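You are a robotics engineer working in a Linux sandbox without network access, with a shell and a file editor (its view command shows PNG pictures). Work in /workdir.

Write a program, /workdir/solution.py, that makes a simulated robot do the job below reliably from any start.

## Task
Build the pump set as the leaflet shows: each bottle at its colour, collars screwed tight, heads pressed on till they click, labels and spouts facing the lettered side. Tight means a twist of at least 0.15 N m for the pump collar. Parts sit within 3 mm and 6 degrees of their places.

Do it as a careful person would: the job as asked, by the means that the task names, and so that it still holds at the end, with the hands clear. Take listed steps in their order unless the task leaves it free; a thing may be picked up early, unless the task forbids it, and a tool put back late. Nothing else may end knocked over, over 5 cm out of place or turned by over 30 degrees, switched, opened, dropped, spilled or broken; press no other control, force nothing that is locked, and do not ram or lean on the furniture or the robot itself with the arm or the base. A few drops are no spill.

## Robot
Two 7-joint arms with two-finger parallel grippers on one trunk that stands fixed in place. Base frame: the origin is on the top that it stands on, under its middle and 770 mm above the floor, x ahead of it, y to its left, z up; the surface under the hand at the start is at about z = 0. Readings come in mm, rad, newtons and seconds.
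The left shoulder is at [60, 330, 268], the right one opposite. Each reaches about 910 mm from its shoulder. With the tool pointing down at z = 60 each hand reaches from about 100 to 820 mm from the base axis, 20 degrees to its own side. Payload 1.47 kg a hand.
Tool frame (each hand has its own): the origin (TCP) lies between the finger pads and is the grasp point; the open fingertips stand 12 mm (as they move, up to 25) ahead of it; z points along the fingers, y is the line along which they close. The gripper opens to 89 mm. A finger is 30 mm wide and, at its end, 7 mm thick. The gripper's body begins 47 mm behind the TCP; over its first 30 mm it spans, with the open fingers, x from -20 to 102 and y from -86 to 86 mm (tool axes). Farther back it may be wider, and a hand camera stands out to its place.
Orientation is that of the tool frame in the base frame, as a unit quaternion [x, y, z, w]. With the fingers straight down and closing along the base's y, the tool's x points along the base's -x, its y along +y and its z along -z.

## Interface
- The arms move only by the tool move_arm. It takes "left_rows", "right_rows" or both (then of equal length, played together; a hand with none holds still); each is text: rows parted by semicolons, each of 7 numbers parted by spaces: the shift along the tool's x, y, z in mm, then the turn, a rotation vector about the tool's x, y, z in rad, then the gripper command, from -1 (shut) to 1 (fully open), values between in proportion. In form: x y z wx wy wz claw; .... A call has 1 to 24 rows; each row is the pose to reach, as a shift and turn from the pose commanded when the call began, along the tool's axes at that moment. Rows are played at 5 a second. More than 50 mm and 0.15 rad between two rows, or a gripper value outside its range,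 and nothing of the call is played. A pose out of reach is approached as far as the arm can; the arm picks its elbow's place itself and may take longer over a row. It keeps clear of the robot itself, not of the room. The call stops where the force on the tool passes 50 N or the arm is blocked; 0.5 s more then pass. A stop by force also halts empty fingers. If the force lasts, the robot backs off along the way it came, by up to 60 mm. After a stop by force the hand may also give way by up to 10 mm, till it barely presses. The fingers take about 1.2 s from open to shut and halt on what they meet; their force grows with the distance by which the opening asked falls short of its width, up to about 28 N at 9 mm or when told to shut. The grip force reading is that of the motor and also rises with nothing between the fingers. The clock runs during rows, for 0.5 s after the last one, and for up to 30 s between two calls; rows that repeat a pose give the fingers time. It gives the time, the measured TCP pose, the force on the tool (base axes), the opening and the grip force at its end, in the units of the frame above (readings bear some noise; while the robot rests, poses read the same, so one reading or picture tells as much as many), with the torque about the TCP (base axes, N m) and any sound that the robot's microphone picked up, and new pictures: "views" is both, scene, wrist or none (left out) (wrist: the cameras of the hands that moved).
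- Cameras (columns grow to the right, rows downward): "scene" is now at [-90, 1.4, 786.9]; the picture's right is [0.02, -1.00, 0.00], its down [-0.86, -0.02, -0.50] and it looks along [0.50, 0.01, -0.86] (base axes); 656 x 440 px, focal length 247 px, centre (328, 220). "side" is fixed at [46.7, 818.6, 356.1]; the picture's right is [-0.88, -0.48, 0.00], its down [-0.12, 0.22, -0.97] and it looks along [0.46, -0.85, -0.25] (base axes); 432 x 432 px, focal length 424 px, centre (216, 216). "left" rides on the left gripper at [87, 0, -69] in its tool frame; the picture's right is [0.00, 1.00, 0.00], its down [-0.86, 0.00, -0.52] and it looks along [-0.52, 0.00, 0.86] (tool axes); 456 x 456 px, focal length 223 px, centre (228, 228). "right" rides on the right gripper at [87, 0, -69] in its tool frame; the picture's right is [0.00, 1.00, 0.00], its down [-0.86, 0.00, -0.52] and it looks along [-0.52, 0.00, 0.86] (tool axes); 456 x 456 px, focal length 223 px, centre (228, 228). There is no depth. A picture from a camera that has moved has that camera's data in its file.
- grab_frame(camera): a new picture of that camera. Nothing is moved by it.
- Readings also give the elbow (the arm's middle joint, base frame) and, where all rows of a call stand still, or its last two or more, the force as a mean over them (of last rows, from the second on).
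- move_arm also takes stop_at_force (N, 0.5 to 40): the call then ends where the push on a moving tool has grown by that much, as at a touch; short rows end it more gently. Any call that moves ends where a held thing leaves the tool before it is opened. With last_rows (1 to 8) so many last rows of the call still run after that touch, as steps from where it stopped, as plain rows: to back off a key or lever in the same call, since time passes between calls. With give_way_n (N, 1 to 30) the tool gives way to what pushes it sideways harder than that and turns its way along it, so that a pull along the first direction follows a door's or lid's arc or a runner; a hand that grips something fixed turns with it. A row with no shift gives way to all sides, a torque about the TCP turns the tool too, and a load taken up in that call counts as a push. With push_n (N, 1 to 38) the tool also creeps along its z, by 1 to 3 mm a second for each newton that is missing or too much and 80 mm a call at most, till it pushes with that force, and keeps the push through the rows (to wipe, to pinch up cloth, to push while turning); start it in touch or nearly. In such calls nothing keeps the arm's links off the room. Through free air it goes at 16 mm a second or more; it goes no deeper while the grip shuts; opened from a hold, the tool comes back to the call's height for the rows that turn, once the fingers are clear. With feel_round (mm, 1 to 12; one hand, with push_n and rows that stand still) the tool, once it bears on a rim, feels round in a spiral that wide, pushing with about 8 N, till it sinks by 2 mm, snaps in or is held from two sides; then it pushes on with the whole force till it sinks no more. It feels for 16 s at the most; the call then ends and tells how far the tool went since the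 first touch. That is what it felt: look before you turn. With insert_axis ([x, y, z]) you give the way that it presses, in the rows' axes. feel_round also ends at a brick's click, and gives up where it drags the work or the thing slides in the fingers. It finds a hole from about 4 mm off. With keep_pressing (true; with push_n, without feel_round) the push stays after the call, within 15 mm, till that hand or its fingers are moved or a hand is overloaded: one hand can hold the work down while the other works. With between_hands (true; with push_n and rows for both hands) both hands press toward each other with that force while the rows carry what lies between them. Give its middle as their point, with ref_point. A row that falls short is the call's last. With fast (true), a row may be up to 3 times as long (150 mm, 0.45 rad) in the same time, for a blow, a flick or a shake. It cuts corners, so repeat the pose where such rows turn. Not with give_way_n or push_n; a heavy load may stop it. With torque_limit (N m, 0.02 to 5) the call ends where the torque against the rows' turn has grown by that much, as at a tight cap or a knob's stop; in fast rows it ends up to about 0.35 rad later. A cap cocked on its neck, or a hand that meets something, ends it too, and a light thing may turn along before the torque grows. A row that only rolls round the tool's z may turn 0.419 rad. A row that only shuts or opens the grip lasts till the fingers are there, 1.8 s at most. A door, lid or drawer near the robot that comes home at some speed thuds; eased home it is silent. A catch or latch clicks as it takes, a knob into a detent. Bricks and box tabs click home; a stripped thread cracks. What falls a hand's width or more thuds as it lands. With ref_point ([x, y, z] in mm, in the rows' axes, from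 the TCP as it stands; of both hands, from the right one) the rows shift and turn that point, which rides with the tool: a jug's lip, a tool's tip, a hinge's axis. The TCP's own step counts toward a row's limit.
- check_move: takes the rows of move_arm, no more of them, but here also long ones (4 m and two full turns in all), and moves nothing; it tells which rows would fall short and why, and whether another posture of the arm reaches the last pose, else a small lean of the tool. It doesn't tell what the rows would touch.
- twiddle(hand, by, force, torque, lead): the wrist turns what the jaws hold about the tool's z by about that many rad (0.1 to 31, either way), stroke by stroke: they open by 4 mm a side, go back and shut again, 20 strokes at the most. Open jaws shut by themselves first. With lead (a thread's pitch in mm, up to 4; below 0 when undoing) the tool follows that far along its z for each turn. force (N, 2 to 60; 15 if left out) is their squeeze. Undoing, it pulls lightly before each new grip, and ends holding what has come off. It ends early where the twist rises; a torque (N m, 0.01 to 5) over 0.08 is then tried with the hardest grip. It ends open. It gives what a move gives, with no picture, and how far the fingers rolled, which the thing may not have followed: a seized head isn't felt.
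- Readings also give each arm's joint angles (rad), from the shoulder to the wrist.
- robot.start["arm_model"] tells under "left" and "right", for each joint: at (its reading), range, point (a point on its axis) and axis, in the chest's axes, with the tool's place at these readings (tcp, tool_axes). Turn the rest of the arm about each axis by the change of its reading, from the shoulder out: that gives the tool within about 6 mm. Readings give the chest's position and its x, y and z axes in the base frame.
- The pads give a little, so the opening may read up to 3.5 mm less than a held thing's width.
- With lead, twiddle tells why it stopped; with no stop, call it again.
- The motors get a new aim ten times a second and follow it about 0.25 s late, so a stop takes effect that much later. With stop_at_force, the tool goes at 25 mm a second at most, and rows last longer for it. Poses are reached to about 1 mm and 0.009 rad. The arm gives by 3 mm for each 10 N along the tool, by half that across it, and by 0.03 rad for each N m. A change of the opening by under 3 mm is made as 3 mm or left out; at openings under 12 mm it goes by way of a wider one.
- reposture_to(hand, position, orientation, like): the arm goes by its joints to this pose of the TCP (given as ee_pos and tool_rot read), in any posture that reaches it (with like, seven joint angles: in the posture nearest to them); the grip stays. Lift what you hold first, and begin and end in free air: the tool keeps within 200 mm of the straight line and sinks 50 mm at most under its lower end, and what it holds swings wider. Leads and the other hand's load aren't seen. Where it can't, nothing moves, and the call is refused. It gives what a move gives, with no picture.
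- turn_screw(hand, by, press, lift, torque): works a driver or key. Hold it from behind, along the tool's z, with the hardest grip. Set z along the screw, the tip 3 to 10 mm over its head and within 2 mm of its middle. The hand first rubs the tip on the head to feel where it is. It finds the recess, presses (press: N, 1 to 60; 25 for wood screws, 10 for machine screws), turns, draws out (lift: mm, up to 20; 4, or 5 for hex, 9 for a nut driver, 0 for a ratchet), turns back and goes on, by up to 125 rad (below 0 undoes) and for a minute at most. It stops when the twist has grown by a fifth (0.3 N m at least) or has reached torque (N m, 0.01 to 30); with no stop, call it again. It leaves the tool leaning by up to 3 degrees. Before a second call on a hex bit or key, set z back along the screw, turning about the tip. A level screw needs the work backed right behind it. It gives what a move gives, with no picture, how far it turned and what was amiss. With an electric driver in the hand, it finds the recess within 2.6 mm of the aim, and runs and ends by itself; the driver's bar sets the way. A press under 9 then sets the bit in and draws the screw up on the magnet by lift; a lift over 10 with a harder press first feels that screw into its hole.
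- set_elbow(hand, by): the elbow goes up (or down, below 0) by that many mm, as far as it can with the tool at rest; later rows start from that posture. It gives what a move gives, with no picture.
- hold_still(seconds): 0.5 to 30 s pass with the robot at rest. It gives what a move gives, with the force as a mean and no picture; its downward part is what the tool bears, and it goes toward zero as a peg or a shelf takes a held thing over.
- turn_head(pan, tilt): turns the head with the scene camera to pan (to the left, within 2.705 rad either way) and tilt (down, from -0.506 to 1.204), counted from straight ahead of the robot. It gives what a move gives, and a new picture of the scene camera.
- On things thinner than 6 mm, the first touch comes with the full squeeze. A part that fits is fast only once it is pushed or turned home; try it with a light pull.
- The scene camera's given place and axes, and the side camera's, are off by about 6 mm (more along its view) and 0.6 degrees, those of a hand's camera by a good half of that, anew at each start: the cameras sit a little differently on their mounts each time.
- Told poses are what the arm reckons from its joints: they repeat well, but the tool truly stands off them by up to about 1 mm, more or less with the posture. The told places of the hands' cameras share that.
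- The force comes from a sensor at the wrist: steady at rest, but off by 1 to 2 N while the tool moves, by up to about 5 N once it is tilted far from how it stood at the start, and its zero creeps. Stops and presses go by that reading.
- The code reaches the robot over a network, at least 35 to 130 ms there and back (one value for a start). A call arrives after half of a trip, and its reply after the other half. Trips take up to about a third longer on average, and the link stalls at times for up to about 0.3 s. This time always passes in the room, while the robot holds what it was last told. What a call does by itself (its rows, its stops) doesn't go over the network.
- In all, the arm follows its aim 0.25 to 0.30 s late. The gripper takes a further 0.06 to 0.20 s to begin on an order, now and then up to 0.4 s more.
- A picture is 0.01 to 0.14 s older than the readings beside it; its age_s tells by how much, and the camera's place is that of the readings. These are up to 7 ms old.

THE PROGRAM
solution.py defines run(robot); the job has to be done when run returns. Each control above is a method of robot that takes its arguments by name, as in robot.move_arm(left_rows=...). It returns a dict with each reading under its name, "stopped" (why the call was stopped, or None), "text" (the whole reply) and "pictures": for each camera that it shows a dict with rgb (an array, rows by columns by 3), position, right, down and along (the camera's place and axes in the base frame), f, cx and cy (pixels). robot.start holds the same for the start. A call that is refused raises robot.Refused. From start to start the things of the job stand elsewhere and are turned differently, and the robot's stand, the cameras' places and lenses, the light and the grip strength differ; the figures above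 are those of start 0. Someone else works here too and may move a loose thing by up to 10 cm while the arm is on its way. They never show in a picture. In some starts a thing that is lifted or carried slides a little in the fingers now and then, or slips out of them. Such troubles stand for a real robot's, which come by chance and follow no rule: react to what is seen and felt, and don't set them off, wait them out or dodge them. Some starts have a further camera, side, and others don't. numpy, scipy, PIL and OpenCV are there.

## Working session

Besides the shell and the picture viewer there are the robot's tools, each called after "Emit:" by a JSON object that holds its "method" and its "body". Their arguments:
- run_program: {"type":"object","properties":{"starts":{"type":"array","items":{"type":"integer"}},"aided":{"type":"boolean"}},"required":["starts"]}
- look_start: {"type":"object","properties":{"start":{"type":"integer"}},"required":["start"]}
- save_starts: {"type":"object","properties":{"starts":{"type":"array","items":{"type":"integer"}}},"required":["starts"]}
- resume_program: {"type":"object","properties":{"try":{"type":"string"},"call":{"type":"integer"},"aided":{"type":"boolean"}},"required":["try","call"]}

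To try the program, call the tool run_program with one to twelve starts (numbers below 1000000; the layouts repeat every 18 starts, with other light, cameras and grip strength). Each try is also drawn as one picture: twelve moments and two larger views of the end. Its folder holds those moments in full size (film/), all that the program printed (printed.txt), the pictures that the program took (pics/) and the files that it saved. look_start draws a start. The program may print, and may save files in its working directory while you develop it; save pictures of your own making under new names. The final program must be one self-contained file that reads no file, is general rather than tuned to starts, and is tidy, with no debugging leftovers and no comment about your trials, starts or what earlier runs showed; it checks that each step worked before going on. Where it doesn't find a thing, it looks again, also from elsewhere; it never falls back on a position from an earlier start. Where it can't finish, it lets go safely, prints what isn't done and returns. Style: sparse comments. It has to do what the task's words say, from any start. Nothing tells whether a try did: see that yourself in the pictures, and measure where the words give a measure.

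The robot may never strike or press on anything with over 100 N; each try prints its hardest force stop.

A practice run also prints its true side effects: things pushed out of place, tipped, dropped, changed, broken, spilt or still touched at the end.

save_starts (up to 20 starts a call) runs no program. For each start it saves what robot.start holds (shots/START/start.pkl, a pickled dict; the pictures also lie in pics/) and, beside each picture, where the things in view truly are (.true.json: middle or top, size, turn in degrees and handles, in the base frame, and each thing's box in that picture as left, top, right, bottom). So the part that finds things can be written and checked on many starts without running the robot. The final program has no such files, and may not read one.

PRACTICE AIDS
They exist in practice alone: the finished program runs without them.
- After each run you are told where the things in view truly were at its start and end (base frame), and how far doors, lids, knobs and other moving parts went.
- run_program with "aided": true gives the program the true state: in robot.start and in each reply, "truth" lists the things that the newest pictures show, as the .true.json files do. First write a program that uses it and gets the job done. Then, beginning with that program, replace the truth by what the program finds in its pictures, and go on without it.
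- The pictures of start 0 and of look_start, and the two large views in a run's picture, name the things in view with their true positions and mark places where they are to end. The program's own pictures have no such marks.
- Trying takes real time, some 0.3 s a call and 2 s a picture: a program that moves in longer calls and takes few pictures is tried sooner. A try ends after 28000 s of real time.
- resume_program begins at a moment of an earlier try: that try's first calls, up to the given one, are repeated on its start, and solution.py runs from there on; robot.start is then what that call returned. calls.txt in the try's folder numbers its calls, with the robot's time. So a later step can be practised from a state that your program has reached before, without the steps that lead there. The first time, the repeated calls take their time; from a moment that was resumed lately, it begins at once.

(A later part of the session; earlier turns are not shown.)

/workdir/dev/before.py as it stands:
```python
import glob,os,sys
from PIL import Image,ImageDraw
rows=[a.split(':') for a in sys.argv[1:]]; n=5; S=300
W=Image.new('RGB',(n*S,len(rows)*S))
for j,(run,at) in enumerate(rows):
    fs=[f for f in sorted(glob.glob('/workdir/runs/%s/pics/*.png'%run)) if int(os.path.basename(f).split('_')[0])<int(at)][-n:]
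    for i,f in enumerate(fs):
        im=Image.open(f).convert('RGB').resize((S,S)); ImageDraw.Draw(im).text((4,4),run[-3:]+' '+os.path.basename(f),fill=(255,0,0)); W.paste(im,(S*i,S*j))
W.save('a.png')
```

View /workdir/dev/b.png

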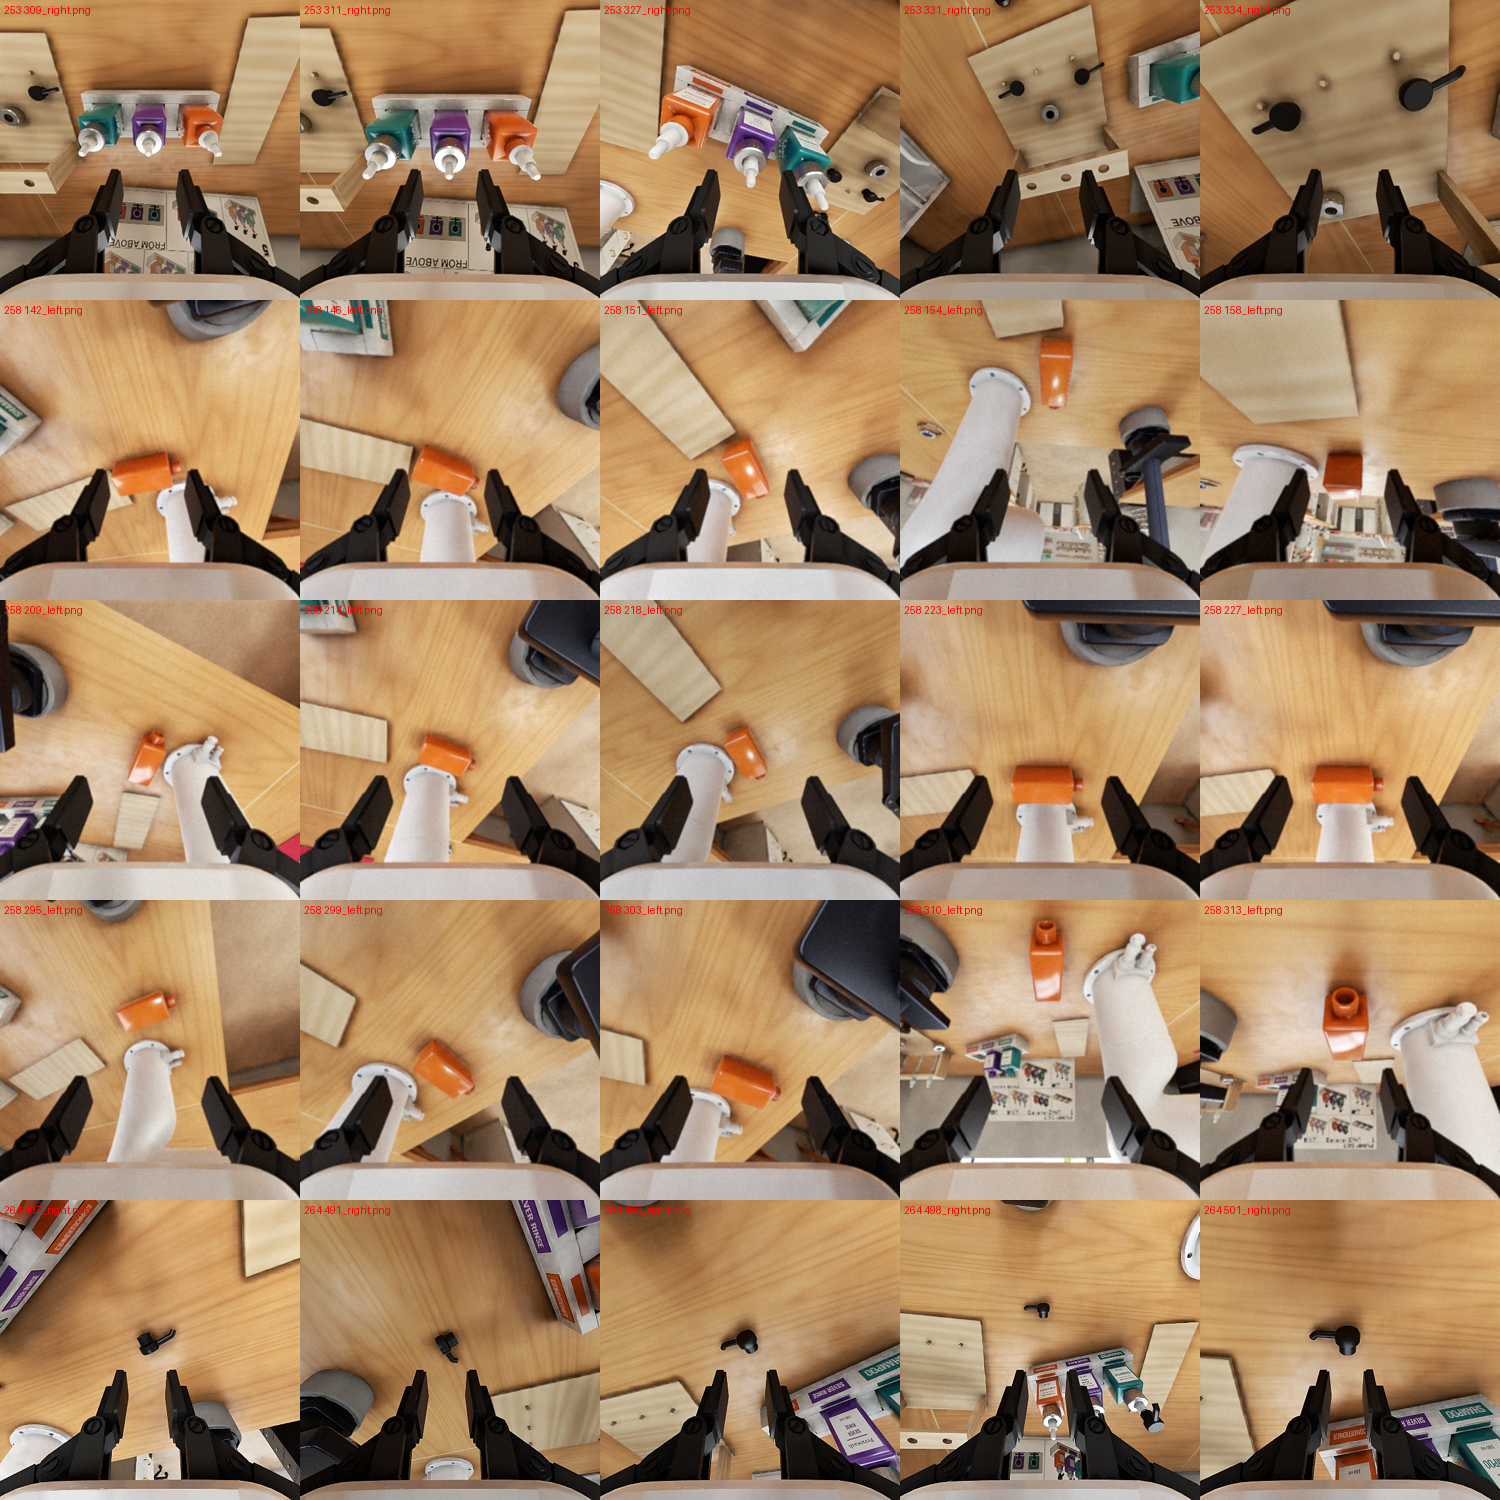

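View /workdir/dev/a.png

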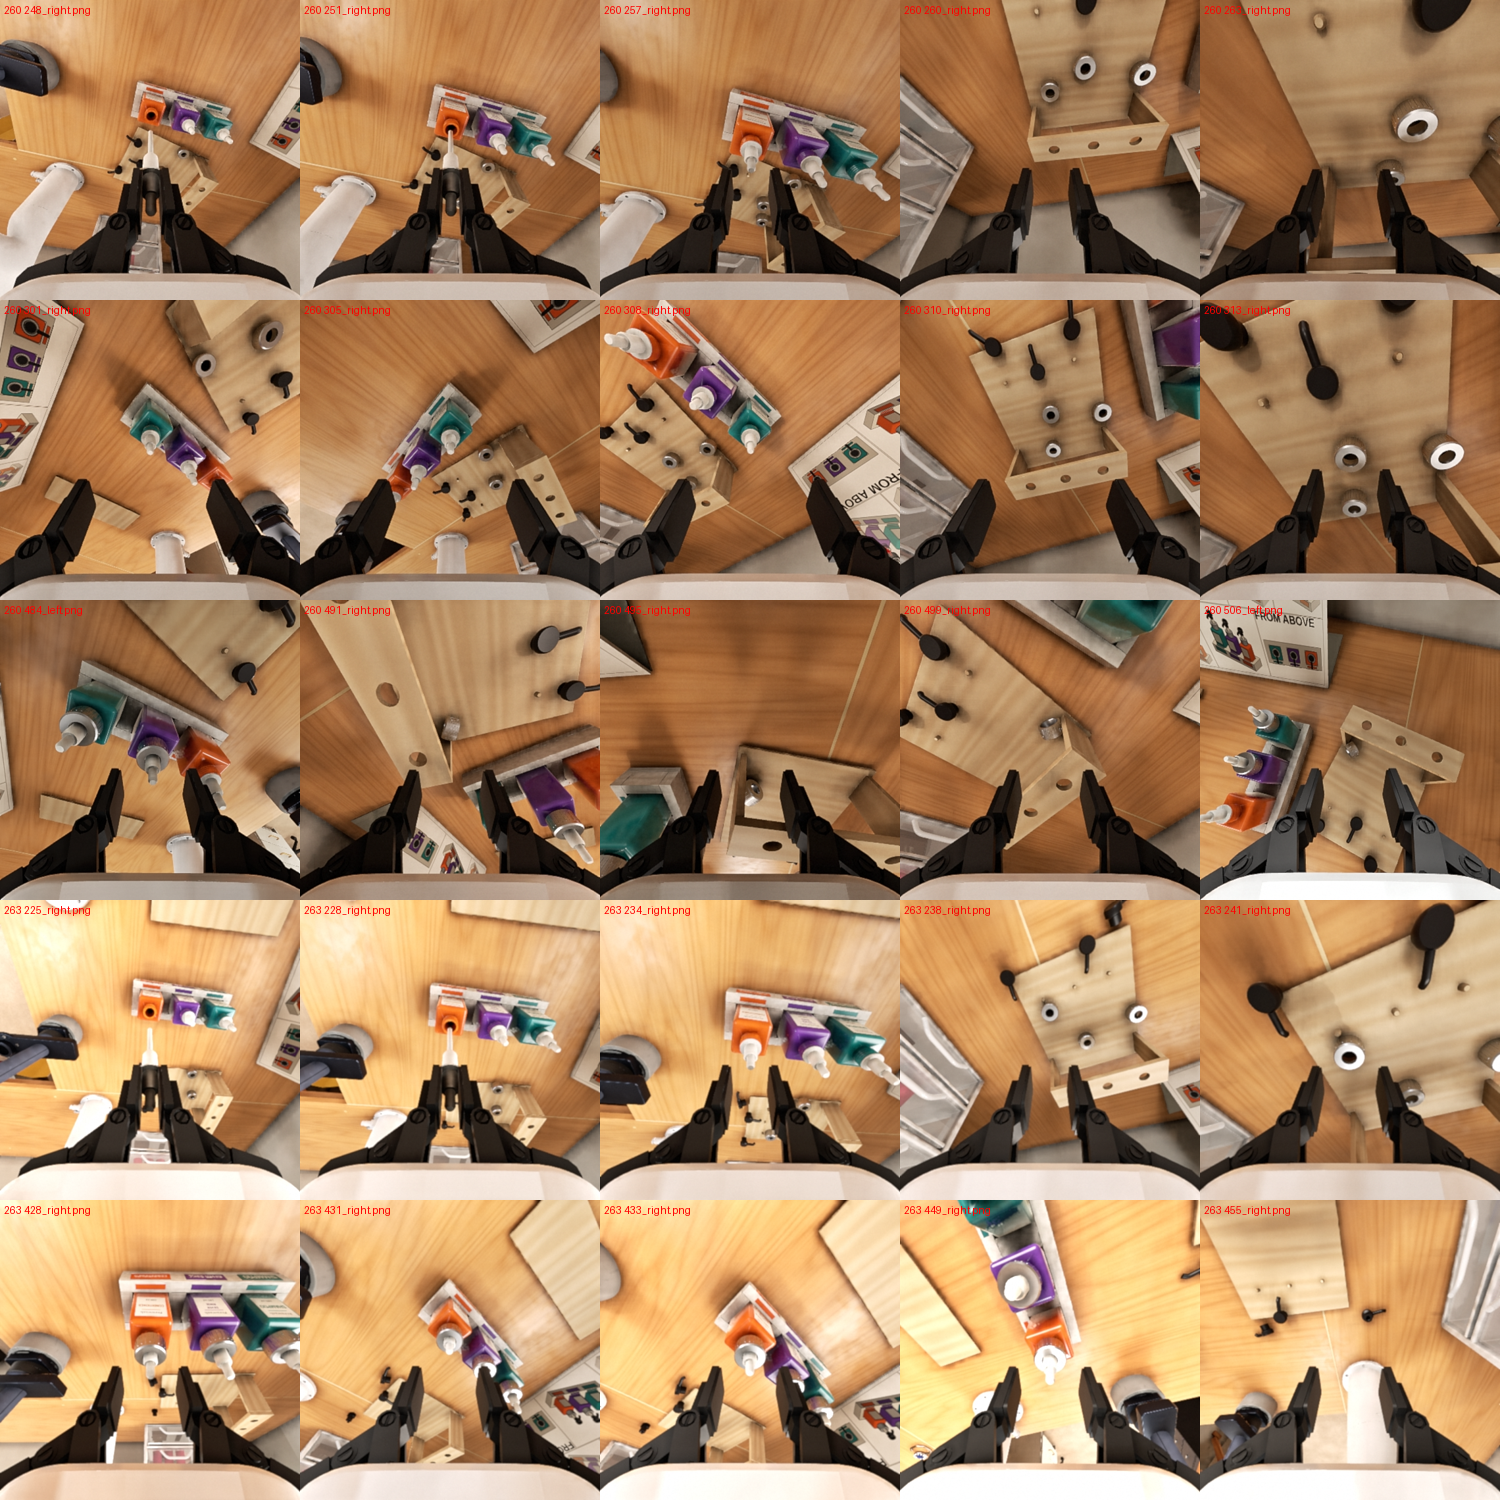

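```bash
cd /workdir; python3 - <<'EOF'
import glob,os,json
for run,pic in (('053_start245',238),('054_start260',313),('054_start263',241),('054_start264',501),('054_start258',313),('054_start258',227)):
    L=[l.split() for l in open('runs/%s/calls.txt'%run)]
    grabs=[i for i,l in enumerate(L) if l[3]=='grab_frame']
    pics=[int(os.path.basename(f).split('_')[0]) for f in sorted(glob.glob('runs/%s/pics/*.png'%run)) if not os.path.basename(f).startswith('000')]
    i=grabs[pics.index(pic)]; j=grabs[pics.index(pic)+1]
    print(run,'call',L[i][0],' '.join('%s %.1f'%(L[k][3][:4],float(L[k][1])-float(L[k-1][1])) for k in range(i+1,j+1)))
EOF
cd dev; python3 before.py 054_start260:358 054_start260:385 054_start263:285 054_start263:305 053_start245:283
```

```text
053_start245 call 204 move 1.0 move 1.7 move 1.4 move 1.2 move 1.5 repo 1.4 move 1.4 repo 2.0 repo 1.6 repo 1.7 repo 2.3 move 1.6 grab 0.1
054_start260 call 274 move 1.1 move 1.7 move 1.4 move 1.3 move 1.5 repo 1.8 repo 1.4 repo 2.4 repo 1.6 repo 1.8 repo 1.6 move 0.9 grab 0.1
054_start263 call 207 move 1.0 move 1.7 move 1.2 move 1.2 move 1.6 repo 1.8 move 1.4 repo 1.3 repo 2.2 repo 1.8 repo 1.7 move 0.8 grab 0.0
054_start264 call 452 move 1.0 move 1.8 move 1.6 move 1.2 move 1.7 move 1.4 repo 2.8 repo 1.9 repo 2.3 repo 1.5 move 1.6 grab 0.1
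054_start258 call 277 move 2.1 move 1.7 move 1.8 move 2.8 move 1.4 repo 3.3 repo 2.5 repo 1.8 repo 1.8 repo 2.3 move 1.6 move 3.2 move 1.0 move 2.4 move 1.2 move 1.4 repo 2.0 move 0.9 grab 0.0
054_start258 call 197 move 2.7 repo 2.4 repo 2.4 move 2.0 move 1.4 move 3.4 move 2.2 move 3.6 move 1.0 move 1.4 move 2.0 repo 1.8 repo 2.7 repo 2.0 repo 2.7 repo 1.9 move 1.6 grab 0.1
```

View /workdir/dev/a.png

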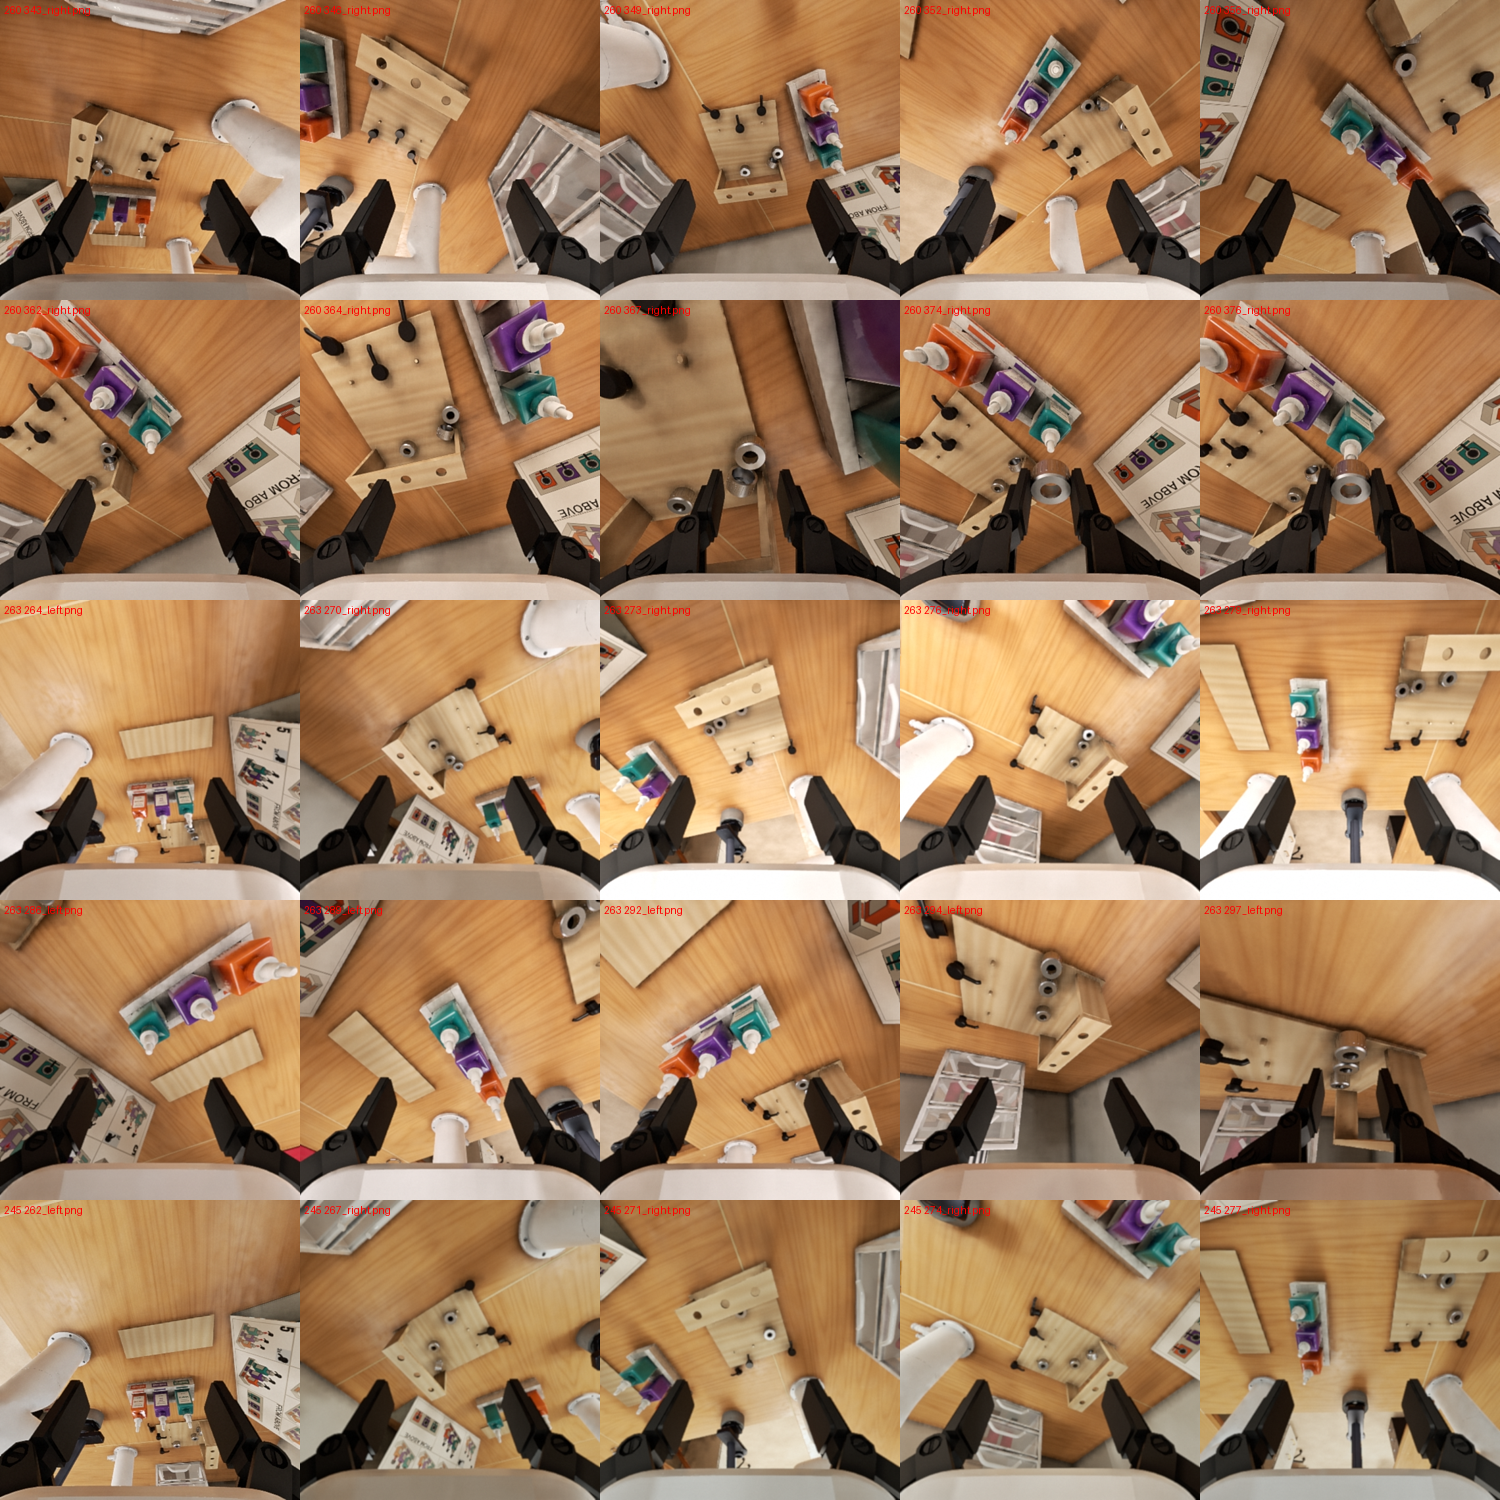

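```bash
cd /workdir; head -16 solution.py; grep -n "open(\|pickle\|FAULTS\|truth\|TODO" solution.py; grep -n "print(" solution.py; cmp solution.py runs/054_start253/solution.py && echo "identical to the version last tried"
```

```text
"""Builds the pump set: bottles into the caddy, then pumps, collars and heads.

Lengths are in mm and angles in rad; a pose is a 4x4 matrix in the base frame.
"""
import collections
import contextlib
import functools
import itertools
import re

import cv2
import numpy as np
from scipy.linalg import block_diag
from scipy.spatial import ConvexHull
from scipy.spatial.transform import Rotation

1978:                print("Gave up: %s." % reason)
1983:    print("Not done: %s." % "; ".join(step[0] for step in steps) if steps else "The pump set is built.")
identical to the version last tried
```

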